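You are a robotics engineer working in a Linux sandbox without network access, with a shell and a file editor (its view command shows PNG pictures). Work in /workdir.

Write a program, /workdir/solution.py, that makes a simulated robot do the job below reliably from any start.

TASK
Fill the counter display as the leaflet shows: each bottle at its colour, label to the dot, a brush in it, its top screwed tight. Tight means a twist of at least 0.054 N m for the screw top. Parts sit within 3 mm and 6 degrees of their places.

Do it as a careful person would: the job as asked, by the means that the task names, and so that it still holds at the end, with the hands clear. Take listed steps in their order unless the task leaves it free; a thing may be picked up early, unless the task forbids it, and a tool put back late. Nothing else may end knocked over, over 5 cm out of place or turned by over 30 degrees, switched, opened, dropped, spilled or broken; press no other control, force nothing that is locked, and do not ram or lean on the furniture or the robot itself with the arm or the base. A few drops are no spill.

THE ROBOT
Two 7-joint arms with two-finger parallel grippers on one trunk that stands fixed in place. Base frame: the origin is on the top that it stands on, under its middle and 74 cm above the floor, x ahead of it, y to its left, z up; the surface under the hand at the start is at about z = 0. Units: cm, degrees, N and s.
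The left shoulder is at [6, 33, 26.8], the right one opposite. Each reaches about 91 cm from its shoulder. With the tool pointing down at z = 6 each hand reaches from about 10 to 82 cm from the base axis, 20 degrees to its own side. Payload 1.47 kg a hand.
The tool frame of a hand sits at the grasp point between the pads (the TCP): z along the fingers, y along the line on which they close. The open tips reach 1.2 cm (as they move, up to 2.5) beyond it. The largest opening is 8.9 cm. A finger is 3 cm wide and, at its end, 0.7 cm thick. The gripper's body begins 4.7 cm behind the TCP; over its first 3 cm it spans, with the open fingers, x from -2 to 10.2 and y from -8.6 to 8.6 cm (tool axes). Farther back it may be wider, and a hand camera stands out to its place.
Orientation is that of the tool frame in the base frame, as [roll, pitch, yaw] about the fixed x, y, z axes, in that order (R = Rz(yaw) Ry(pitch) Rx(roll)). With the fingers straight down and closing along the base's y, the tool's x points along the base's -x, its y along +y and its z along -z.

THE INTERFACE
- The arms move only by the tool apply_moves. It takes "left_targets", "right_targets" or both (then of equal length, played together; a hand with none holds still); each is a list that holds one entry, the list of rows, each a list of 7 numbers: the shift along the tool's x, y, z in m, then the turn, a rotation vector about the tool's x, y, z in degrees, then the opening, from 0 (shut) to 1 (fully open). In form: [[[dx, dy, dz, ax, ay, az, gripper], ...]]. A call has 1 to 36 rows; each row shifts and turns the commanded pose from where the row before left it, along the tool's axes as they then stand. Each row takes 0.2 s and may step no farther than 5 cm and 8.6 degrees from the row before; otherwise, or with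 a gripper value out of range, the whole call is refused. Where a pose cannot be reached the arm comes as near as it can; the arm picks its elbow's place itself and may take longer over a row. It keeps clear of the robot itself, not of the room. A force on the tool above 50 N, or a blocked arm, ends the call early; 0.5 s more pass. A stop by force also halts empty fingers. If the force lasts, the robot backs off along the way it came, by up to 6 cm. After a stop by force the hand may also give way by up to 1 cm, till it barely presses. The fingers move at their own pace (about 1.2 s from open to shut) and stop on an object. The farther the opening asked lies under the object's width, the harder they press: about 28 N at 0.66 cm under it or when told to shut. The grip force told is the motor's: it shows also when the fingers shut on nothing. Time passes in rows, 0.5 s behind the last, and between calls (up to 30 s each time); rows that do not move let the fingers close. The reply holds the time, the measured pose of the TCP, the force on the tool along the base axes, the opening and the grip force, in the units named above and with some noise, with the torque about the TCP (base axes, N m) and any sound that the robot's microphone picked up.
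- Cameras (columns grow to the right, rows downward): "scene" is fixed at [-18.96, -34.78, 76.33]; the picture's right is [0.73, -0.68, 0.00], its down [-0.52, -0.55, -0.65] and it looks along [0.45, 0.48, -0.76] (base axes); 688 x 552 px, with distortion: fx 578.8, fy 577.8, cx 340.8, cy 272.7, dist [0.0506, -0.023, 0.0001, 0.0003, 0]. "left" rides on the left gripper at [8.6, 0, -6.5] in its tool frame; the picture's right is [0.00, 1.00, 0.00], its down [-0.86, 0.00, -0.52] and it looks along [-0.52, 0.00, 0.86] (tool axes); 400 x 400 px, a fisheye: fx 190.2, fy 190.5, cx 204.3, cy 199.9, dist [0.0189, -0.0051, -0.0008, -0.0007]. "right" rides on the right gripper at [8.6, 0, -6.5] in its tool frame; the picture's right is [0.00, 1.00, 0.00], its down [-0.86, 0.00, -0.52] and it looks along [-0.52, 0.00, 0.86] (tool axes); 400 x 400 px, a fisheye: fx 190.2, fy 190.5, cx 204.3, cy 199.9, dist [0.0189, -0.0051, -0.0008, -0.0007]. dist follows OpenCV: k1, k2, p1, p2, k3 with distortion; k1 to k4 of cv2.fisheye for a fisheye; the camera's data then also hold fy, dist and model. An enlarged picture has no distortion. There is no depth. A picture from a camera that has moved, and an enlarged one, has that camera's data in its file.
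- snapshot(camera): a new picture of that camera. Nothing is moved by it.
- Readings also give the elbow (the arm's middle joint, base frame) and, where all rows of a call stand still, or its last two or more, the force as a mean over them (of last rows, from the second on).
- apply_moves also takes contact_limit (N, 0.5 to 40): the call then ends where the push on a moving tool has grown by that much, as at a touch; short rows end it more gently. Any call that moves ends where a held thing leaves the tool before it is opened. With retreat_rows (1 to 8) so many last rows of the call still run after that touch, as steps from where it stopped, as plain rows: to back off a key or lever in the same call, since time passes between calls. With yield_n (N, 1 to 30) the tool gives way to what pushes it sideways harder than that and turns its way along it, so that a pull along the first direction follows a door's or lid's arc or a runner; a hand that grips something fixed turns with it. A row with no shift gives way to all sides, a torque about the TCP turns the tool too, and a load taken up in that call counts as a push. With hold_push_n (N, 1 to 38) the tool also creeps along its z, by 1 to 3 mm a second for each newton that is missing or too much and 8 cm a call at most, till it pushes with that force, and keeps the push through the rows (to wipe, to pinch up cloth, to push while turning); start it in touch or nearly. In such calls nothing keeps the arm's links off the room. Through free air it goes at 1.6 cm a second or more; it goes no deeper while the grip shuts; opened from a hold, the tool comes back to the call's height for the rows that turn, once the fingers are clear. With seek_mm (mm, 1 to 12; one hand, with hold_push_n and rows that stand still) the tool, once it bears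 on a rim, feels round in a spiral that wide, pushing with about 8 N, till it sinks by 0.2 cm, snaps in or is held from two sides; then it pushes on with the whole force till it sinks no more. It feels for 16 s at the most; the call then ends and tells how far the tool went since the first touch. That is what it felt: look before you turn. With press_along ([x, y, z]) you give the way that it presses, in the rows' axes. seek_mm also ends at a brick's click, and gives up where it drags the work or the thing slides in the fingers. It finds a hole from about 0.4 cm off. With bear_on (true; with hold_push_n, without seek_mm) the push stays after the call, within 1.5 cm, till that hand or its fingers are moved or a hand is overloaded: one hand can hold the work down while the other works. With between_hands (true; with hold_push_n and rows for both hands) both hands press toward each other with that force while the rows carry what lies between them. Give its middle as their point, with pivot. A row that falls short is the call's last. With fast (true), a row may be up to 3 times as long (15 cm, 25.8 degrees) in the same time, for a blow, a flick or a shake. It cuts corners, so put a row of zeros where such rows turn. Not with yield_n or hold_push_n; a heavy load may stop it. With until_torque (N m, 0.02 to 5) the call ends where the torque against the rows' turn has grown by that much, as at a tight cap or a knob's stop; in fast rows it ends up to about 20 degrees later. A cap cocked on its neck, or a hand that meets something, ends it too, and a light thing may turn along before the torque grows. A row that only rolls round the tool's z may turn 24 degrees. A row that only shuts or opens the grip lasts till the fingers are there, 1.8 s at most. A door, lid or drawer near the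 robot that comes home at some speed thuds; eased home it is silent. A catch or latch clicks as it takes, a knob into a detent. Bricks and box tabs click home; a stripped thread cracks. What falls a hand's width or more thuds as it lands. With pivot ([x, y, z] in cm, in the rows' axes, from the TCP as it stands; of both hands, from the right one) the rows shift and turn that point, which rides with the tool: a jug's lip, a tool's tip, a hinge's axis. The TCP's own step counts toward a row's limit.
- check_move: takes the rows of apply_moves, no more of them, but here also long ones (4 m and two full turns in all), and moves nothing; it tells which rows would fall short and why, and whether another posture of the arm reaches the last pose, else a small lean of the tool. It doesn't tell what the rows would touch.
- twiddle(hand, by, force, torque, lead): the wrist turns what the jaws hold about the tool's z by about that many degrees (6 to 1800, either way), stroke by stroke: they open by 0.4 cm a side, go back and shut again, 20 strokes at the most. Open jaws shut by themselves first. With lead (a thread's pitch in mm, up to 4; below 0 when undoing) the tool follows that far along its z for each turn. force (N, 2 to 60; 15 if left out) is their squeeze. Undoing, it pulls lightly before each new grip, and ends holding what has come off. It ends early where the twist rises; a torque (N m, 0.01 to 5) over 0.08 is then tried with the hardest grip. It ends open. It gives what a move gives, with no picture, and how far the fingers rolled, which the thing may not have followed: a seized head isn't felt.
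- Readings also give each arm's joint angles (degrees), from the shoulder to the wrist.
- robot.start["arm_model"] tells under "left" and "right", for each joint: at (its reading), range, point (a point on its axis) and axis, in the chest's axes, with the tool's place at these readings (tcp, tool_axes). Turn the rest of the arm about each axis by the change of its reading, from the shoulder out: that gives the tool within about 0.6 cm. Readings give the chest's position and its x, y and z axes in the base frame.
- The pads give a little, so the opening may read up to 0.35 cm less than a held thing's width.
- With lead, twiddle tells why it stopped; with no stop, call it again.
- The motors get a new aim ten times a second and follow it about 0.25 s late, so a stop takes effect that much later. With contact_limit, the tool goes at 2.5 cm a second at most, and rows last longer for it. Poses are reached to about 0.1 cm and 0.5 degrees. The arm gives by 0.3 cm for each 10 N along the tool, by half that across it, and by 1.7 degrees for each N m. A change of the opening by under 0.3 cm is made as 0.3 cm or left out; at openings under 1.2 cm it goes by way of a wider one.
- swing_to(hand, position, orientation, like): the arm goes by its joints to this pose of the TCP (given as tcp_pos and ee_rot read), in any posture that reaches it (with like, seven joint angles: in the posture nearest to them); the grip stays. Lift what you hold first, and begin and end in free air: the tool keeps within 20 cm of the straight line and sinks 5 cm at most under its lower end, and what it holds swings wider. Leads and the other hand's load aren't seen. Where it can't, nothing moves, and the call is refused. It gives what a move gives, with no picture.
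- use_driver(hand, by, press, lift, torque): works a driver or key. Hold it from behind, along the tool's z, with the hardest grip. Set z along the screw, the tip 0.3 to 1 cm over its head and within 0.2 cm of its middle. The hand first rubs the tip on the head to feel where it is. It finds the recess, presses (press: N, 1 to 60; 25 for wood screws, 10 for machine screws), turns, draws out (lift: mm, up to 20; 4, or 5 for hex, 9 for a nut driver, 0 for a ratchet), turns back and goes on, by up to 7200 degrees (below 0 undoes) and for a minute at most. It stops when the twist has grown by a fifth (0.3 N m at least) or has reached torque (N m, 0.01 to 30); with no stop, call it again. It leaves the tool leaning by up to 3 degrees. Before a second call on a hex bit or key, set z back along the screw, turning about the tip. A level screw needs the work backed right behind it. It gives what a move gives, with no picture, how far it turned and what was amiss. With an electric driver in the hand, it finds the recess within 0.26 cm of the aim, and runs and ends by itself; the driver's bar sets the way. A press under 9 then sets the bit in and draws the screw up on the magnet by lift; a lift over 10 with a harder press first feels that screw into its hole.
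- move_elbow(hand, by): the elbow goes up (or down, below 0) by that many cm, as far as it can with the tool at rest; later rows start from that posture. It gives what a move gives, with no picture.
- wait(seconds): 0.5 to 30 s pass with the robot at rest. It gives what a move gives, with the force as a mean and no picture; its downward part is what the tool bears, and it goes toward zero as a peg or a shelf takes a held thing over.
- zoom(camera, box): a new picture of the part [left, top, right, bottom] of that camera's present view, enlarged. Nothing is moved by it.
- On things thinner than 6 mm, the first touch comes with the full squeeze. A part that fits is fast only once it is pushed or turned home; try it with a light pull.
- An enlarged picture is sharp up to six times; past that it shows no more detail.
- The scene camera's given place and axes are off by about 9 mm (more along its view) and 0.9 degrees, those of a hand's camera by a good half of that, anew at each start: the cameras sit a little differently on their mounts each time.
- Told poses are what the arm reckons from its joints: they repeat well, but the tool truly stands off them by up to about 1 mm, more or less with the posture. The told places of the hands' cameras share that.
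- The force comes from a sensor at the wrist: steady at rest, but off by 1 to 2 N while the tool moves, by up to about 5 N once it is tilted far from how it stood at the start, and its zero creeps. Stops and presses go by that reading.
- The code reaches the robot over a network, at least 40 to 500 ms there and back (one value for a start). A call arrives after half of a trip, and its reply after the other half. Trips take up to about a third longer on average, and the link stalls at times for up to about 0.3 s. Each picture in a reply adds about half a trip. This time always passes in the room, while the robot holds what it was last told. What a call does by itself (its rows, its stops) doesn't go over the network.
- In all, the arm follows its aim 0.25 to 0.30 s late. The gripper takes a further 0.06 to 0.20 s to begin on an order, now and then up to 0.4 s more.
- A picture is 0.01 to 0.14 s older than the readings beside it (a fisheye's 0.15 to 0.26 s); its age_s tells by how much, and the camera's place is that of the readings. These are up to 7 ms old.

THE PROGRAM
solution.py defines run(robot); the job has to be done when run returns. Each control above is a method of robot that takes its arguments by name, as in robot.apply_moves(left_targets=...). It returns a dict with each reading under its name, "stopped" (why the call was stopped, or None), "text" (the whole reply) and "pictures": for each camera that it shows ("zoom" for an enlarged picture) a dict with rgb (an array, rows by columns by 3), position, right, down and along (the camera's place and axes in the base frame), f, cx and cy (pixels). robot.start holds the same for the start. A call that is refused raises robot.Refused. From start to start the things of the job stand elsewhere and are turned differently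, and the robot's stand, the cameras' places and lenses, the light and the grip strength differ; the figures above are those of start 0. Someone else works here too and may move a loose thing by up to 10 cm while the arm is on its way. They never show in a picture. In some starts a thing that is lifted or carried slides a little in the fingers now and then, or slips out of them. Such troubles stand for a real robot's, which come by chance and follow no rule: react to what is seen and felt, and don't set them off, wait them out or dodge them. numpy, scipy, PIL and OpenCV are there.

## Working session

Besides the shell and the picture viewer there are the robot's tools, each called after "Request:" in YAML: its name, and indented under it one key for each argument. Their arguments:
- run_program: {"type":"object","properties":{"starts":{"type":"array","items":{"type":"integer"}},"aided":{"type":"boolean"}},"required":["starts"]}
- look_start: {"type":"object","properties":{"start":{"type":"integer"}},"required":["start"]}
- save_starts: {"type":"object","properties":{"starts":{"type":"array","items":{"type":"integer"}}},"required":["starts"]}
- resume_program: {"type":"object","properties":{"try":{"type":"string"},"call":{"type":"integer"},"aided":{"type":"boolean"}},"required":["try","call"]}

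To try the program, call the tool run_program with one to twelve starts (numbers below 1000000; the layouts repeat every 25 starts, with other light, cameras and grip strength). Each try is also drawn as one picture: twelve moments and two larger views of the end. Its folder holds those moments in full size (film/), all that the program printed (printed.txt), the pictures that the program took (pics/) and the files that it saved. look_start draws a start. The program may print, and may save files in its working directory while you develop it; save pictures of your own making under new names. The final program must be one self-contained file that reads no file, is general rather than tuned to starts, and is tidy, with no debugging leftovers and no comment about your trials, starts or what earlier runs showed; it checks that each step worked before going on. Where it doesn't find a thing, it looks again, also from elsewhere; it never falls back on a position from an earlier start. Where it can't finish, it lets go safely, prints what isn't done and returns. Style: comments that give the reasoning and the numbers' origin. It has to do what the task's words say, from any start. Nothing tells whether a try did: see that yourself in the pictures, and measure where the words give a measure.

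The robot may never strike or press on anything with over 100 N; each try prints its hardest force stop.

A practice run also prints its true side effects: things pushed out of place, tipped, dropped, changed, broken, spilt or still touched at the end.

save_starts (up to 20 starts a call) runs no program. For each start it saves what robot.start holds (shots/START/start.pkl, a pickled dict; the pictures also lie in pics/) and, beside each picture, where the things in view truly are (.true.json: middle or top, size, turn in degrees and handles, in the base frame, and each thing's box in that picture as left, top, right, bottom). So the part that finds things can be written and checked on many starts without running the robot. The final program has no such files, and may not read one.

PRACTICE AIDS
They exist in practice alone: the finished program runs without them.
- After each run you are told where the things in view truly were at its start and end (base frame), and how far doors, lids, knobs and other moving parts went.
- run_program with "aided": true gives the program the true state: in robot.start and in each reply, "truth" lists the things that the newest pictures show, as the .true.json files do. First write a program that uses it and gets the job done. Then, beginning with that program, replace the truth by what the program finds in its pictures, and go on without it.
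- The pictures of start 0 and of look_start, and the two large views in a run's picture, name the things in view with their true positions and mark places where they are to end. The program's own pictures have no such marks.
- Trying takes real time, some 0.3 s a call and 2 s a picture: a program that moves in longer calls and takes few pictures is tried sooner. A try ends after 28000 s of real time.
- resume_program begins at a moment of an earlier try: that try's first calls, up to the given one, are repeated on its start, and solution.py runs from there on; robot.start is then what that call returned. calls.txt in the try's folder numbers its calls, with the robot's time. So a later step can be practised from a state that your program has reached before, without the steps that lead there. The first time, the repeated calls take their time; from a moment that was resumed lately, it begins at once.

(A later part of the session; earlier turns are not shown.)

```bash
cd /workdir; cat src/80_plan.py
```

```text
# ======================================================================================
# Choosing a hand, a grasp and a place
# ======================================================================================

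PAD = 1.55      # half a pad's width
HOVER = 7.0     # how far before its work a hand stops to look

# How much wider than a thing the fingers open to come down, and to let go. The latter
# clears the neighbouring pockets.
OPEN = {"bottle": 1.8, "top": 1.5, "brush": 1.3, "card": 2.8}
LET_GO = {"bottle": 0.8, "top": 1.0, "brush": 1.0, "card": 1.3}

# From how high a thing is put down. The card's foot has to pass over the tops in the display.
DESCENT = {"bottle": HOVER, "top": HOVER, "brush": HOVER, "card": 10.0}

# Grips as (lean of the tool from the thing's axis, height of the pads' lowest corner over
# the thing's foot, how far their other corner reaches past the axis). The heights clear a
# pocket's rim, the table and the rack; the reach clears the table under a lying thing.
GRIPS = {"bottle": [(0, 1.6, PAD)] + [(lean, 1.45, 1.2) for lean in (15, 38, 58, 90)],
         "top": [(0, 1.2, PAD), (38, 0.35, 0.78), (58, 0.35, 0.78), (90, 0.15, 0.78)],
         "brush": [(0, 4.4, PAD), (15, 4.4, 2.45), (30, 4.4, 2.15), (90, 4.4, 0.42)],
         "card": [(0, 8.2, PAD)]}
NECK_GRIPS = [(lean, NECK_FROM + 0.15, past) for lean, past in ((15, 2.3), (38, 2.5), (58, 1.7))]
GRASP_YAWS = {"bottle": 45, "top": 15, "brush": 15, "card": 180}    # the step between them

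# The most that a posture may cost (an easy one costs under 1). A stop on the table is
# preferred to an awkward posture, where ways are tight and the robot may refuse them.
LIMITS = (2.3, 3.8, np.inf)


def width_in(kind, grasp):
    """How wide a thing is along the closing line of a grasp."""
    line = np.abs(grasp.R[:, 1])
    if kind in LENGTHS and line[2] > 0.1:
        return LENGTHS[kind] * line[2] + WIDTHS[kind] * norm(line[:2])
    if kind == "bottle" and grasp.at((0, 0, tip_reach(NECK_WIDTH)))[2] > NECK_FROM:
        return NECK_WIDTH
    return BOTTLE_DIAGONAL if kind == "bottle" and line[:2].min() > 0.5 else WIDTHS[kind]


def gripping(lean, low, past, yaw, sign, width):
    """The tool's pose for a grip, at a yaw and with the camera over or under the fingers."""
    R = tool_down(yaw, sign * lean)
    corner = sign * level(yaw) * (past - 2 * PAD * np.cos(np.radians(lean))) + UP * low
    return Pose(corner + sign * PAD * R[:, 0] - tip_reach(width) * R[:, 2], R)


def grasps(kind, pose):
    """Tool poses in the frame of a thing that stands or lies so, with their costs."""
    for grip, yaw, sign in itertools.product(GRIPS[kind], range(0, 360, GRASP_YAWS[kind]), (1, -1)):
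        width = width_in(kind, Pose(R=rot("z", yaw)))
        grasp = gripping(*grip, yaw, sign, width)
        # A top that doesn't stand upright may be taken from its open end as well.
        for each in (grasp, END_FOR_END @ grasp)[:1 + (kind == "top")]:
            if (grip[0] or sign > 0) and is_handy(pose.R @ each.R):
                if not pose.is_upright:
                    yield 2 * (1 + (pose @ each).R[2, 2]), each
                elif width == WIDTHS[kind]:
                    yield grip[0] / 25, each
    # Close to the robot or the furniture, the broad side of the hand has room only at some
    # yaws. These grasps allow more of them, and serve to take a thing to a better place.
    if kind == "bottle" and pose.is_upright:
        for grip, yaw, sign in itertools.product(NECK_GRIPS, range(0, 360, 15), (1, -1)):
            yield 1 + grip[0] / 25, gripping(*grip, yaw, sign, NECK_WIDTH)
    if kind in LENGTHS and abs(pose.R[2, 2]) < 0.1:
        yield from cross_grasps(kind, pose)


def cross_grasps(kind, pose):
    """A lying thing by its two ends, or askew; then the pads turn it straight as they shut."""
    middle = pose.at((0, 0, LENGTHS[kind] / 2))
    for side, askew, tilt in itertools.product((0, 90, 180, 270), (0, 15, -15, 30, -30),
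                                               (0, 25, -25, 45, -45, 58, -58)):
        by_ends = side % 180 > 0
        if by_ends != (askew == 0):
            continue
        R = tool_down(heading(pose.R[:, 2]) + side + askew, tilt)
        # The pads' lowest corner reaches past the axis by as much as in the other grips.
        inside = 0.78 / (abs(R[2, 0]) - R[2, 2])
        width = width_in(kind, Pose(R=pose.R.T @ R))
        tcp = (middle + (inside - tip_reach(width)) * R[:, 2]
               + np.sign(tilt) * (PAD - inside) * R[:, 0])
        yield 0.5 + abs(tilt) / 60 + abs(askew) / 15, pose.inverse() @ Pose(tcp, R)


def is_handy(R):
    """At the table the pads have to be level, and the fingers to point down by 28 degrees."""
    return abs(R[2, 1]) < 0.05 and R[2, 2] < -0.47


def backed(pose, by=HOVER):
    return pose @ Pose((0, 0, -by))


def lifted(kind, tool):
    """Out of the rack or the rest straight up; off the table, back the way the hand came."""
    return backed(tool, 2.5).raised(1) if kind in ("bottle", "top") else tool.raised(DESCENT[kind])


class Planner:
    """Plans for one thing in the room as it stands, or as if the thing had another pose.

    A thing goes home, to its seat in the display, if some grasp allows that. Else it is
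    stood on the open table to be taken anew. If even that can't be done, it is first
    shifted to a better place; a top that stands on its head has to lie in between.
    """

    def __init__(self, room, mover, thing, seat, pose=None):
        self.room, self.mover, self.thing, self.seat = room, mover, thing, seat
        self.kind, self.pose = thing.kind, pose or thing.pose
        self.display = room.all("display")[0].pose
        self.known = {}

    def goals(self):
        goals = ["home"] if self.thing.is_oriented else []
        goals += ["stand"] if self.kind in ("bottle", "top") else []
        goals += ["lie"] if self.pose.is_inverted else []
        return goals + ([] if self.pose.is_upright else ["shift"])

    def remember(self, name, pose, find):
        key = (name, *np.round(pose.p, 1), *np.round(pose.R, 2).ravel())
            self.known[key] = find()

    def homes(self):
        """Poses in the display; a round thing may sit at any yaw."""
        yaws = range(0, 360, 30) if self.kind in ("top", "brush") else [0]
        places = [(0.0, self.display @ upright(self.seat, yaw)) for yaw in yaws]
        if self.kind == "card":     # both of its faces bear the same print
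            places.append((5.0, self.display @ upright(self.seat, 180)))
        return places

    def free_places(self, stance):
        """Poses on the open table, best within both arms' easy reach."""
        points = grid(np.arange(13, 43, 3), np.arange(-45, 46, 3), [3]).reshape(-1, 3)
        others = [thing for thing in self.room.things if thing is not self.thing]
        solids = Solids(FIXTURES + [box for thing in others for box in thing.boxes()])
        air = np.minimum(solids.distance(points), self.room.furniture.distance(points))
        reach = vec(*[norm((points - hand.arm.shoulder)[:, :2]) for hand in self.room.hands])
        way = norm((points - self.pose.p)[:, :2])
        cost = (np.maximum(9 - air, 0) / 3 + way / 60 + np.maximum(reach.max(axis=0) - 58, 0) / 8
                + np.maximum(28 - reach.min(axis=0), 0) / 5)
        cost[air < 3.5] = np.inf
        if self.pose.is_upright:
            cost[way < 4] = np.inf
        places = []
        while len(places) < 180 and np.isfinite(cost.min()):
            best = points[cost.argmin()]
            places += [(cost.min(), upright(best * (1, 1, 0), yaw) @ stance)
                       for yaw in range(0, 360, 30)]
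            cost[norm(points - best) < 7] = np.inf
        return places

    def places(self, goal):
        if goal in ("home", "screw"):
            return self.homes()
        middle = self.pose.at(CORES[self.kind].mean(axis=0))
        stance = {"stand": Pose(), "lie": LYING.get(self.kind),
                  "shift": self.pose.shifted(-middle * (1, 1, 0))}[goal]
        return self.remember(("places", goal), self.pose, lambda: self.free_places(stance))

    def leads_on(self, place, goal, limit):
        """Whether the thing can make its next move from this place, with some ease to spare."""
        if goal == "home":
            return True
        if self.kind == "top" and goal == "stand":
            place = upright(place.p)
        planner = Planner(self.room, self.mover, self.thing, self.seat, place)
        planner.known = self.known
        onward = "home" if place.is_upright or self.kind == "brush" else "stand"
        onward = "lie" if place.is_inverted else onward
        return self.remember(("onward", limit), place,
                             lambda: any(planner.takes(onward, limit - 0.3, hasty=True)))

    def reach(self, hand, path, opening):
        """The obstacles, and the best cost and posture for a way down to a tool's pose and up."""
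        obstacles = self.remember(hand, Pose(path[1].p.round()), lambda: self.mover.obstacles(
            hand, path[1].p, [self.thing]))
        postures = obstacles.postures(path, hand_balls(opening))
        return (obstacles, *postures[0][:2]) if postures else (obstacles, np.nan, None)

    def reach_to_take(self, hand, grasp):
        tool = self.pose @ grasp
        path = [backed(tool), tool, lifted(self.kind, tool)]
        return self.reach(hand, path, width_in(self.kind, grasp) + OPEN[self.kind])[1:]

    def reach_to_put(self, hand, grasp, place, goal):
        tool, width = place @ grasp, width_in(self.kind, grasp)
        over = backed(tool) if goal == "screw" else tool.raised(DESCENT[self.kind])
        path = [over, tool, backed(tool)]
        obstacles, cost, posture = self.reach(hand, path, width + LET_GO[self.kind])
        if posture is not None and goal in ("home", "screw"):
            balls = hand_balls(width)
            if goal == "home":
                balls = with_load(balls, self.kind, grasp.inverse())
            seen = obstacles.dots_in_sight(self.display, path[0], balls)
            cost += 1.0 / seen if seen else np.nan
        if np.isfinite(cost) and goal == "screw":
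            # A top is screwed on by turning the hand about it, best in few strokes.
            down = hand.arm.follow(posture[None], tool, 8)[0]
            back, forth = (obstacles.free_roll(down, way) for way in (-1, 1))
            cost += 150 / (back + forth) - forth / 300 if back + forth >= 45 else np.nan
        return cost, posture

    def serves(self, grasp, goal):
        """The display takes only a plain grasp; an askew one is too unsure to stand a thing."""
        if goal in ("home", "screw"):
            return width_in(self.kind, grasp) == WIDTHS[self.kind] and grasp.R[2, 2] < 0.1
        return goal == "shift" or not (self.kind in LENGTHS and 0.1 < abs(grasp.R[2, 1]) < 0.9)

    def puts(self, hand, grasp, goal, limit=np.inf, hasty=False):
        """Each (cost, posture, place) that puts the thing down with this grasp, the best first."""
        def solve(option):
            cost, place = option
            more, posture = self.remember((hand, goal), place @ grasp,
                                          lambda: self.reach_to_put(hand, grasp, place, goal))
            return (more, (cost + more, posture, place)) if more <= limit else None

        places = self.places(goal) if self.serves(grasp, goal) else []
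        options = [(cost, (cost, place)) for cost, place in places
                   if goal in ("home", "screw") or is_handy(place.R @ grasp.R)]
        usual = {"home": 0.7, "screw": -1}.get(goal, 1.5)
        return ranked(options, solve, np.inf if hasty else usual)

    def takes(self, goal, limit, hasty=False):
        """Each (hand, posture, grasp) with which the thing can be put at a goal, the best first."""
        def solve(option):
            hand, grasp = option
            cost, posture = self.remember((hand, "take"), self.pose @ grasp,
                                          lambda: self.reach_to_take(hand, grasp))
            for more, _, _ in self.puts(hand, grasp, goal, limit, hasty) if cost <= limit else ():
                return cost + more, (hand, posture, grasp)
            return None

        options = [(cost + self.mover.cost_of(hand), (hand, grasp))
                   for cost, grasp in grasps(self.kind, self.pose) if self.serves(grasp, goal)
                   for hand in self.room.hands]
        return ranked(options, solve, np.inf if hasty else 0.5)

    def best_put(self, hand, grasp, goal, limit):
        """The best (posture, place) from which the thing can go on, or None."""
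        for _, posture, place in itertools.islice(self.puts(hand, grasp, goal, limit), 30):
            if self.leads_on(place, goal, limit):
                return posture, place
        return None

    def best_take(self):
        for limit, goal in itertools.product(LIMITS, self.goals()):
            for hand, posture, grasp in itertools.islice(self.takes(goal, limit), 6):
                if self.best_put(hand, grasp, goal, limit):
                    dbg("plan", goal, limit)  # DBG
                    return hand, posture, grasp
        return None

    def best_screwing(self):
        """(hand, posture, place, grasp) to turn a top; the hand leans only where it must."""
        def solve(option):
            hand, grasp = option
            for cost, posture, place in self.puts(hand, grasp, "screw"):
                return cost, (hand, posture, place, grasp)
            return None

        # With the TCP on the top's axis, a push down adds nothing to the twist that is read.
        tcp = UP * (GRIPS["top"][0][1] + tip_reach(TOP_WIDTH))
        options = [(self.mover.cost_of(hand) + cost, (hand, Pose(tcp, tool_down(0, lean))))
                   for hand in self.room.hands
                   for cost, lean in ((0, 0), (1.2, 15), (1.2, -15), (1.5, 30), (1.5, -30))]
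        return next(ranked(options, solve), None)
```

```bash
cd /workdir; cat src/85_work.py
```

```text
# ======================================================================================
# Taking and putting
# ======================================================================================

# Where a thing's foot sits in the display, and how high above that it would meet the rim
# which it has to pass: a pocket's, a neck's, a brush's head or the slot's.
SEAT_HEIGHTS = {"bottle": 1.2, "brush": 1.9, "top": 5.5}
RIMS = {"bottle": 1.0, "brush": 4.2, "top": 1.6, "card": DISPLAY_TOP - SLOT[2]}
SLIDE = 1.0     # room for a load that has slid down in the fingers

# The task asks for 0.054 N m, and the torque reads to 0.015. The thread runs freely for
# nearly two turns; then its twist rises to 0.1 within 25 degrees, where it bottoms out.
SNUG, TIGHT = 0.03, 0.075


def seat_of(kind, k):
    return SLOT if kind == "card" else vec(*POCKETS[k][:2], SEAT_HEIGHTS[kind])


def tries(spread, pitch, count):
    """Shifts along two axes, the likeliest first for errors of this spread."""
    steps = pitch * np.arange(-8, 9)
    shifts = grid(steps, steps).reshape(-1, 2)
    return shifts[np.argsort(norm(shifts / spread), kind="stable")[:count]]


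class Worker:
    def __init__(self, room, mover, eyes):
        self.room, self.mover, self.eyes = room, mover, eyes

    def grasp(self, hand, thing, tool):
        """From over a thing, go down and shut the fingers on it."""
        hand.width = width_in(thing.kind, thing.pose.inverse() @ tool)
        hand.move(backed(tool, HOVER - 2), rest=0)
        if hand.move(tool, contact_limit=5) and hand.pose.gap(tool)[0] > 0.3:
            hand.move(backed(tool), rest=0)
            raise Missing(thing, thing.middle)
        # A thing that is held over its edges may turn onto its faces.
        hand.grip(min(WIDTHS[thing.kind], hand.width) - 0.8)
        dbg("gripped", thing.kind, hand.side, hand.opening, tool.local(hand.pose.p))  # DBG
        if hand.is_empty or hand.opening > hand.width + 0.3:
            hand.grip(hand.width + OPEN[thing.kind])
            hand.move(backed(tool), rest=0)
            raise Missing(thing, thing.middle)
        # The pads centre the thing between them, but along them it stays where it was.
        hand.hold = (tool.inverse() @ thing.pose).shifted(-tool.local(hand.pose.p) * (1, 0, 1))
        hand.load, hand.has_missed = thing, False

    def take(self, thing, hand, posture, grasp):
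        """Pick a thing up, unless the last look shows it turned otherwise than it seemed."""
        hand.grip(width_in(thing.kind, grasp) + OPEN[thing.kind])
        self.mover.go(hand, posture, backed(thing.pose @ grasp), thing.middle)
        hand.move(backed(thing.pose @ grasp), rest=0)
        picture = (hand.zoom(thing.base.middle, 10) if thing.kind == "card"
                   else hand.zoom(thing.pose.at(CORES[thing.kind].mean(axis=0)), 4))
        try:
            self.eyes.confirm(picture, thing)
            if read_marks(picture, thing):
                dbg("turned otherwise")  # DBG
                return
            tool = thing.pose @ grasp
            hand.check_reach(backed(tool), tool, lifted(thing.kind, tool))
            self.grasp(hand, thing, tool)
        except Missing:
            hand.failed_postures.append(posture)
            raise
        hand.move(lifted(thing.kind, tool), step=2.5, rest=0)
        hand.zoom(hand.pose.at(hand.hold.at(CORES[thing.kind].mean(axis=0))), 3.5)  # DBG

    @staticmethod
    def let_go(hand, kind):
        hand.load = None
        hand.grip(hand.width + LET_GO[kind])
        hand.aim = hand.pose
        hand.move(backed(hand.aim, 3), step=1.5, rest=0)
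        hand.move(backed(hand.aim, HOVER - 3), rest=0)

    def carry(self, hand, posture, place):
        """Bring the load over a place; gives the tool's pose for that place."""
        tool = place @ hand.hold.inverse()
        self.mover.go(hand, posture, tool.raised(DESCENT[hand.load.kind]), tool.p)
        hand.move(tool.raised(DESCENT[hand.load.kind]), rest=0)
        hand.check_reach(tool, backed(tool))
        hand.zoom(hand.pose.at(hand.hold.at(CORES[hand.load.kind].mean(axis=0))), 3.5)  # DBG
        return tool

    @staticmethod
    def touch_down(hand, tool, rim=0.0, limit=3.0, step=0.18):
        """Go down to just under a pose, slowly from where the load may meet a rim.

        Gives how far over the pose the hand has stopped.
        """
        slow_from = tool.raised(rim + SLIDE)
        if hand.aim.p[2] < slow_from.p[2] + 0.1 or not hand.move(slow_from, step=0.5, rest=0,
                                                                 contact_limit=4):
            hand.move(tool.raised(-0.5), step=step, contact_limit=limit)
        return hand.pose.p[2] - tool.p[2]

    def set_down(self, hand, posture, place):
        thing = hand.load
        height = self.touch_down(hand, self.carry(hand, posture, place))
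        dbg("set down", thing.kind, height, hand.reading("wrist_force"))  # DBG
        thing.pose = place
        self.let_go(hand, thing.kind)

    def insert(self, hand, posture, place, k):
        """Put the load into the display, which is measured again from right over the place."""
        thing, display = hand.load, self.room.all("display")[0]
        seat = display.pose.inverse() @ place
        self.carry(hand, posture, place)
        self.eyes.measure_display(hand, seat.p)
        place = display.pose @ seat
        over = (place @ hand.hold.inverse()).raised(DESCENT[thing.kind])
        hand.move(over, rest=0)
        try:
            {"bottle": self.sink_in, "brush": self.dip_in, "top": self.cap,
             "card": self.slot_in}[thing.kind](hand, place)
        except Trouble:
            hand.has_missed = True
            hand.move(hand.aim.raised(over.p[2] - hand.aim.p[2]), rest=0)
            raise
        thing.pose, thing.base, thing.home, thing.troubles = place, display, k, 0
        self.let_go(hand, thing.kind)

    def tighten(self, top, hand, posture, place, grasp):
        """Take hold from above of a top that sits on its bottle, and screw it on."""
        display = self.room.all("display")[0]
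        seat = display.pose.inverse() @ place
        hand.grip(TOP_WIDTH + LET_GO["top"])
        self.mover.go(hand, posture, backed(place @ grasp), place.p)
        self.eyes.measure_display(hand, seat.p)
        top.pose = display.pose @ seat
        hand.check_reach(backed(top.pose @ grasp), top.pose @ grasp)
        self.grasp(hand, top, top.pose @ grasp)
        hand.load = None    # the bottle bears it
        wrist = Wrist(hand, self.mover.obstacles(hand, skip=[top]), grasp)
        try:
            top.is_tight = wrist.screw()
        finally:
            hand.grip(TOP_WIDTH + LET_GO["top"])
            wrist.roll(-wrist.angle)    # the way up is known to be free from there
            self.let_go(hand, "top")
        if not top.is_tight:
            raise Trouble("a top doesn't get tight")

    @staticmethod
    def ease_in(hand, deep_enough):
        """Get a load off the rim on which it rests; tells if the tool has sunk to a height.

        A push alone may do that, and a spiral after it would only drag the display.
        """
        for _ in range(4):
            before = hand.pose.p[2]
            hand.press(8)
            dbg("  pressed", hand.pose.p[2] - deep_enough, hand.reading("wrist_force"))  # DBG
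            if before - hand.pose.p[2] < 0.15 or hand.reading("wrist_force")[2] > 5.5:
                break
        if hand.pose.p[2] > deep_enough:
            hand.press(5, seek_mm=5)
            dbg("  sought", hand.pose.p[2] - deep_enough, hand.reading("wrist_force"))  # DBG
        height = hand.pose.p[2]
        hand.press(3)
        return height <= deep_enough

    def sink_in(self, hand, place):
        """A bottle that lands on its pocket's rim has to sink by the pocket's depth."""
        tool = place @ hand.hold.inverse()
        height = self.touch_down(hand, tool, RIMS["bottle"])
        dbg("feel bottle", height)  # DBG
        if height > 0.6 and not self.ease_in(hand, hand.pose.p[2] - 0.55):
            raise Trouble("the bottle doesn't go into its pocket")

    def dip_in(self, hand, place):
        """A brush is too slender to feel round with: where it lands, try a little beside it."""
        tool = place @ hand.hold.inverse()
        # The pads fix the brush's place across them; along them it is known less well.
        along_pads = np.cross(tool.R[:, 1], UP)
        for along, across in tries((1.0, 0.55), 0.25, 19):
            aim = tool.shifted(along * along_pads + across * tool.R[:, 1])
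            hand.move(aim.raised(RIMS["brush"] + SLIDE), rest=0)
            height = self.touch_down(hand, aim, RIMS["brush"], step=0.35)
            dbg("feel brush", along, across, height)  # DBG
            if height < 1.2:
                return
            hand.move(aim.raised(RIMS["brush"] + SLIDE), rest=0)
        raise Trouble("the brush doesn't go into the bottle")

    def cap(self, hand, place):
        """Get a top over the brush's head and onto the neck.

        The thread takes hold at once, so that lifting the top then would pull the bottle out.
        To be sure of each height, a touch on the head first tells how far the top has slid.
        """
        tool = place @ hand.hold.inverse()
        beside = tool.shifted(0.8 * tool.R[:, 1])
        hand.move(beside.raised(HOVER - 1), rest=0)
        slid = self.touch_down(hand, beside.raised(RIMS["top"]))
        if slid < -0.4:
            raise Trouble("the top meets no brush's head")
        tool = tool.raised(slid)
        hand.move(hand.aim.raised(0.5), tool.raised(RIMS["top"] + 0.5))
        self.touch_down(hand, tool, RIMS["top"])
        dbg("feel top", slid, hand.pose.p[2] - tool.p[2])  # DBG
        # Once it is past the head, that guides it onto the neck.
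        if not self.ease_in(hand, tool.p[2] + 0.9):
            raise Trouble("the top doesn't go over the brush's head")

    def slot_in(self, hand, place):
        """The slot is only 0.1 cm wider and longer than the card, so one corner goes in first.

        With that corner drawn against the slot's end, the other one just clears the rim.
        """
        rim, half = place.raised(RIMS["card"]), vec(CARD_LENGTH / 2, 0, 0)

        def tool(end, lean, inset, across, depth, yaw=0.0):
            """One corner leads by a lean, so far from its end of the slot and under the rim."""
            corner = Pose(end * half + (-end * inset, across, -depth),
                          rot("z", yaw) @ rot("y", end * lean))
            return rim @ corner @ Pose(-end * half) @ hand.hold.inverse()

        def corner(end):
            return rim.local((hand.pose @ hand.hold).at(end * half))

        # Touching the display beside the slot tells how the card now sits in the fingers.
        end = np.sign(hand.hold.R[0, 0])
        hand.move(tool(-end, 6, 0, 0.7, -8), rest=0)
        heights = {}
        for each in (-end, end):
            hand.move(tool(each, 6, 0, 0.7, -SLIDE - 0.8), rest=0)
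            hand.move(tool(each, 6, 0, 0.7, 1.3), step=0.1, contact_limit=1.5)
            heights[each] = corner(each)[2]
            hand.move(hand.aim.raised(1.0), rest=0)
        droop = np.degrees((heights[1] - heights[-1]) / CARD_LENGTH)
        dbg("card heights", heights, droop)  # DBG
        hand.hold = hand.hold @ Pose((0, 0, -(heights[1] + heights[-1]) / 2), rot("y", droop))

        # The joints stick and slip by as much as the slot's play, so each dab goes where the
        # slot is likeliest after the places that the earlier ones have really met.
        places = np.arange(-0.6, 0.6, 0.01)
        odds = np.exp(-np.abs(places) / 0.15)
        for _ in range(40):
            across = places[ndimage.gaussian_filter1d(odds, 3).argmax()]
            hand.move(tool(end, 6, 1.5, across, -0.35), rest=0)
            hand.move(tool(end, 6, 1.5, across, 0.5), step=0.08, contact_limit=1.5)
            dbg("corner", across, corner(end))  # DBG
            if corner(end)[2] < -0.3:
                across = corner(end)[1]
                break
            odds[np.abs(places - corner(end)[1]) < 0.04] *= 0.2
            odds[np.abs(places - across) < 0.04] *= 0.8
            hand.move(tool(end, 6, 1.5, across, -0.35), rest=0)
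        else:
            raise Trouble("the card's corner doesn't find the slot")
        if not hand.move(tool(end, 6, -1.2, across, 0.5), step=0.08, contact_limit=2):
            raise Trouble("the card's corner doesn't find the slot's end")
        wall = CARD_LENGTH / 2 - end * corner(end)[0]
        dbg("wall", wall, corner(end), hand.reading("wrist_force"))  # DBG
        for press, yaw in ((0.12, 0), (0.2, 0), (0.15, 0.4), (0.15, -0.4), (0.3, 0)):
            hand.move(tool(end, 3.5, wall - press, across, 0.5, yaw), angle=1.0)
            dbg("  pressed", hand.reading("wrist_force"), hand.reading("ft_torque"))  # DBG
            hand.move(tool(end, 0, wall - press, across, 0.5, yaw), angle=0.25, contact_limit=3.5)
            dbg("level", press, yaw, corner(end), corner(-end), hand.reading("wrist_force"), hand.reading("ft_torque"))  # DBG
            if corner(-end)[2] < -0.3:
                hand.move(tool(end, 0, wall, across, 0.6, yaw))
                height = self.touch_down(hand, tool(end, 0, wall, across, RIMS["card"], yaw), 0, 5, 0.12)
                dbg("card down", height, hand.reading("wrist_force"), hand.reading("ft_torque"))  # DBG
                if height < 0.2:
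                    return
        raise Trouble("the card doesn't go down into the slot")


class Wrist:
    """Turns a hand about a top that it holds from above."""

    def __init__(self, hand, obstacles, grasp):
        self.hand, self.obstacles = hand, obstacles
        self.angle = 0.0    # how far it has turned, all strokes summed
        self.down = -UP @ grasp.R   # the top's axis in the tool frame

    def twist(self):
        return float(self.hand.reading("ft_torque")[2])

    def stroke(self, by):
        return [self.hand.aim @ Pose(R=turn(angle * self.down))
                for angle in np.linspace(0, by, 2 + int(abs(by) // 120))[1:]]

    def room(self, way):
        room = self.obstacles.free_roll(self.hand.posture, way)
        while room > 0 and not self.hand.reaches(*self.stroke(way * room)):
            room -= 15 * (1 + room // 90)
        return max(room, 0)

    def roll(self, by, angle=None, **how):
        """Only rows that roll about the tool's own axis may be longer than usual."""
        start = self.hand.pose
        try:
            angle = angle or (23.5 if self.down[2] > 0.999 else 8.0)
            return self.hand.move(*self.stroke(by), angle=angle, **how)
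        finally:
            self.angle += by + wrap(rotvec(start.R.T @ self.hand.pose.R) @ self.down - by)

    def screw(self):
        """Turn the top stroke by stroke, and at last by small steps. Tells if it got tight."""
        self.roll(0, rest=4)
        slack, end, turned = self.twist(), self.room(1), 0.0
        twists = None   # those read after each small step, once a stroke has met resistance
        while turned < 1000 and len(twists or []) < 12:
            if end - self.angle < 10:
                self.hand.grip(TOP_WIDTH + LET_GO["top"])
                end, room = self.angle, self.room(-1)
                if room < 30:
                    return False
                self.roll(-room, rest=4)
                slack = self.twist()
                self.hand.grip(TOP_WIDTH - 0.8)
            before = self.angle
            if twists is None:
                # A light push follows the thread. The arm runs on for a quarter of a second
                # after a stop, so it turns slowly.
                if self.roll(min(end - self.angle, 165), angle=5.0, rest=0, until_torque=0.05,
                             hold_push_n=3, press_along=self.down.tolist()):
                    twists = [0.0]
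            else:
                self.roll(4.0, rest=3)
                twists.append(self.twist() - slack)
                if np.mean(twists[-2:]) > TIGHT:
                    dbg("screw tight", turned, np.array(twists))  # DBG
                    # The twist has turned the bottle to the end of its play in the pocket.
                    self.roll(-4.0)
                    return True
                if len(twists) > 5 and max(twists[-3:]) < SNUG:
                    dbg("screw false alarm", turned, np.array(twists))  # DBG
                    twists = None
            turned += max(self.angle - before, 2.0)
        dbg("screw fails", turned, np.array(twists or []))  # DBG
        return False
```

```bash
cd /workdir; cat src/90_job.py
```

```text
# ======================================================================================
# Finding the things, at first and again
# ======================================================================================

# The leaflet's steps in their order, and how many things each of them takes.
STEPS = {"bottle": 6, "brush": 6, "top": 6, "card": 1}


class Finder:
    def __init__(self, room, mover, eyes):
        self.room, self.mover, self.eyes = room, mover, eyes

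    def lacks(self, *kinds):
        return any(len(self.room.all(kind)) < STEPS[kind] for kind in kinds)

    def look_round(self):
        """Find the display, learn the cameras on it, and map the table on both sides."""
        room, eyes = self.room, self.eyes
        for hand in room.hands:
            hand.move(hand.aim.raised(max(33 - hand.aim.p[2], 0)), rest=0)
            eyes.add(hand.snapshot())
        display = eyes.find_display()
        for hand in sorted(room.hands, key=self.mover.cost_of):
            display = eyes.learn_camera(hand, display)
            side = np.sign(hand.arm.shoulder[1])
            for x, y in ((46, 8), (46, 32), (42, 54), (22, 38)):
                eyes.overview(x, display.p[1] + side * y, hands=[hand])
            eyes.overview(12, side * 14, hands=[hand])
        room.things = [Thing("display", display)]
        table = TableMap(eyes.survey)
        self.find_blocks(table)
        room.furniture.carve(eyes.survey, room.things)
        self.find_small_things(table)
        room.furniture.carve(eyes.survey, room.things)

    def find_blocks(self, table, kinds=("rack", "rest"), near=None):
        """Find the rack with its brushes and the rest with its card, or note that they moved."""
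        for kind in kinds:
            known = self.room.all(kind)
            others = [thing for thing in self.room.things
                      if thing not in known and thing.base not in known]
            pose = table.find_block(kind, others, near, 15)
            if pose is not None and known:
                if abs(wrap(pose.yaw - known[0].pose.yaw)) > 90:
                    pose = pose @ upright((0, 0, 0), 180)
                self.room.shift(known[0], pose)
            elif pose is not None:
                block = Thing(kind, pose)
                rider, seats = ("brush", RACK_HOLES) if kind == "rack" else ("card", [UP * 0.6])
                self.room.things += [block] + [Thing(rider, pose @ Pose(p), block) for p in seats]

    def find_at(self, spot):
        """Look closely at a spot. Tells if a thing was there that wasn't known."""
        thing = self.eyes.examine(spot * (1, 1, 0))
        if thing is None or not self.lacks(thing.kind) or any(
                norm(thing.middle - other.middle) < 1.5 for other in self.room.things):
            return False
        dbg("found", thing.kind, thing.middle, thing.pose.R[2, 2], truth_of(thing.kind, thing.middle))  # DBG
        self.room.things.append(thing)
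        return True

    def find_small_things(self, table, near=None, most_misses=8):
        spots = table.spots(self.room.things)
        dbg("spots", np.array([score for score, _ in spots[:18]]))  # DBG
        for _, spot in spots:
            if not self.lacks("bottle", "brush", "top") or most_misses == 0:
                break
            is_near = near is None or norm((spot - near)[:2]) < 16
            if is_near and all(norm((thing.middle - spot)[:2]) > 2.2 for thing in self.room.things):
                most_misses -= not self.find_at(spot)

    def map_again(self, near=None):
        """A new map, about a place or of the whole table."""
        self.eyes.survey = []
        if near is None:
            middle = self.room.all("display")[0].middle[1]
            places = [(x, middle + y) for y in range(-42, 43, 21) for x in (14, 30, 46)]
        else:
            x, y = np.clip(near[0], 14, 36), near[1]
            places = [(x - 6, y - 14), (x + 10, y - 10), (x, y), (x + 10, y + 10), (x - 6, y + 14)]
        for x, y in places:
            self.eyes.overview(x, y)
        self.room.furniture.carve(self.eyes.survey, self.room.things)
        return TableMap(self.eyes.survey)

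    def search_table(self):
        table = self.map_again()
        self.find_blocks(table, [kind for kind in ("rack", "rest") if not self.room.all(kind)])
        self.find_small_things(table, most_misses=12)

    def find_again(self, thing, near):
        """A thing may have been moved by 10 cm, or have dropped from the hand."""
        if thing.kind == "display":
            self.room.shift(thing, self.eyes.find_display(thing.pose))
            return
        if thing.base is not None and thing.home is None:
            block, before = thing.base, thing.base.pose
            self.find_blocks(self.map_again(block.middle), [block.kind], block.pose.p)
            if thing.troubles < 3 or before.gap(block.pose)[0] > 0.5:
                return
        self.room.things.remove(thing)
        if not self.find_at(near):
            self.find_small_things(self.map_again(near), near, most_misses=3)
        again = self.room.things[-1]
        if again.kind == thing.kind and norm(again.middle - thing.middle) < 0.5:
            again.has_stayed, again.troubles = True, thing.troubles


# ======================================================================================
# The job
# ======================================================================================

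class Job:
    def __init__(self, robot):
        self.link = Link(robot)
        self.room = Room([Hand(self.link, side) for side in ("left", "right")])
        self.mover = Mover(self.room)
        self.eyes = Eyes(self.room, self.mover)
        self.finder = Finder(self.room, self.mover, self.eyes)
        self.worker = Worker(self.room, self.mover, self.eyes)

    def done(self, kind):
        return [thing for thing in self.room.all(kind)
                if thing.home is not None and (kind != "top" or thing.is_tight)]

    def pocket_for(self, thing):
        """A bottle goes by its colour; brushes and tops go into the next open bottle."""
        others = self.room.all(thing.kind)
        free = sorted(set(range(len(POCKETS))) - {other.home for other in others})
        if thing.kind != "bottle":
            if _S.get("few"): free = [k for k in free if k in {b.home for b in self.room.all("bottle")}]  # DBG
            return free[0]
        loose = [bottle for bottle in others if bottle.home is None]
        dots = vec(*[np.median(self.eyes.dot_colours[k], axis=0) for k in free])
        _, best = linear_sum_assignment(norm(vec(*[b.colour for b in loose])[:, None] - dots))
        return free[best[loose.index(thing)]]

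    def bring(self, thing):
        """One move of a thing: into the display if that can be done, else to a free place."""
        k = self.pocket_for(thing)
        hand = next((hand for hand in self.room.hands if hand.load is thing), None)
        if hand is None:
            self.eyes.study(thing)
            planner = Planner(self.room, self.mover, thing, seat_of(thing.kind, k))
            plan = planner.best_take()
            if plan is None:    # more pictures may show more room, or the thing as it really is
                self.finder.map_again(thing.middle)
                raise Missing(thing, thing.middle)
            hand, posture, grasp = plan
            dbg("TAKE", thing.kind, k, thing.middle, hand.side, "lean", np.degrees(np.arccos(-grasp.R[2, 2] * 0.9999999)), posture.round())  # DBG
            self.worker.take(thing, hand, posture, grasp)
            if hand.load is None:
                return None
        planner = Planner(self.room, self.mover, thing, seat_of(thing.kind, k))
        plans = list(itertools.product(LIMITS, planner.goals()))
        # What didn't get home may sit askew in the fingers; it is better taken anew.
        for limit, goal in sorted(plans, key=lambda plan: hand.has_missed and plan[1] == "home"):
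            plan = planner.best_put(hand, hand.hold.inverse(), goal, limit + 0.4)
            if plan: dbg("PUT", goal, limit, plan[1].p, plan[0].round())  # DBG
            if plan and goal == "home":
                return self.worker.insert(hand, *plan, k)
            if plan:
                return self.worker.set_down(hand, *plan)
        self.put_back(hand)
        raise Trouble(f"there is no way on for the {thing.kind}")

    def put_back(self, hand):
        """Set a load down where it was taken from."""
        planner, place = Planner(self.room, self.mover, hand.load, None), hand.load.pose
        _, posture = planner.reach_to_put(hand, hand.hold.inverse(), place, "back")
        if posture is None:
            raise Trouble(f"there is no way back for the {hand.load.kind}")
        self.worker.set_down(hand, posture, place)

    def tighten(self, top):
        plan = Planner(self.room, self.mover, top, seat_of("top", top.home)).best_screwing()
        if plan is None:
            raise Trouble("no hand can turn a top")
        dbg("TIGHTEN", plan[0].side, plan[1].round(), np.degrees(np.arcsin(plan[3].R[0, 2])))  # DBG
        self.worker.tighten(top, *plan)

    def next_thing(self, kind):
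        """What a hand holds; else the nearest thing, leaving those that gave trouble for last."""
        here = (self.mover.working or self.room.hands[0]).pose.p
        held = [hand.load for hand in self.room.hands if hand.load is not None]
        waiting = held or [thing for thing in self.room.all(kind) if thing not in self.done(kind)]
        return min(waiting, default=None,
                   key=lambda thing: (thing.troubles, thing.home is None, norm(thing.middle - here)))

    def step(self, kind):
        """One of the leaflet's steps. After any trouble it looks again and plans anew."""
        missing, searches, troubles = None, 0, 0
        for _ in range(70):
            thing, count = self.next_thing(kind), len(self.done(kind))
            if count == STEPS[kind]:
                return
            if troubles > 12 or (thing is None and searches > 2):
                break
            try:
                if missing is not None:
                    missing, lost = None, missing
                    self.finder.find_again(lost.thing, lost.near)
                elif thing is None or (self.finder.lacks(kind) and searches == 0):
                    searches += 1
                    self.finder.search_table()
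                elif thing.home is not None:
                    self.tighten(thing)
                else:
                    self.bring(thing)
            except SETBACKS as trouble:
                if not isinstance(trouble, Trouble): dbg("GLITCH", _tb.format_exc())  # DBG
                dbg("TROUBLE", trouble); dump(self, "trouble")  # DBG
                missing = trouble if isinstance(trouble, Missing) else None
                troubles += 1
                if thing is not None:
                    thing.troubles += 1
            if len(self.done(kind)) > count:
                dbg("DONE", kind, count + 1, truth_of(kind, thing.middle))  # DBG
                searches = troubles = 0
                for hand in self.room.hands:
                    hand.failed_postures = []
        raise Trouble(f"a {kind} can't be found or brought to its place")

    def do(self):
        for tries_left in (2, 1, 0):
            try:
                self.finder.look_round()
                break
            except SETBACKS as trouble:
                dbg("TROUBLE", trouble)  # DBG
                self.eyes.forget()
                if not tries_left:
                    raise
        dump(self, "seen")  # DBG
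        for kind in STEPS:
            self.step(kind)

    def withdraw(self):
        """Set down what is still held, and take both arms up and away from the table."""
        for hand in self.room.hands:
            with contextlib.suppress(*SETBACKS):
                if hand.load is not None:
                    self.put_back(hand)
        for hand in sorted(self.room.hands, key=self.mover.cost_of):
            with contextlib.suppress(*SETBACKS):
                self.mover.park(hand, vec(60, 0, 0))


def run(robot):
    job = Job(robot)
    try:
        job.do()
        print("The display is filled.")
    except SETBACKS as trouble:
        left = [f"{count - len(job.done(kind))} x {kind}" for kind, count in STEPS.items()
                if len(job.done(kind)) < count]
        print(f"Not done: {', '.join(left)}, as {trouble}.")
    job.withdraw()
```

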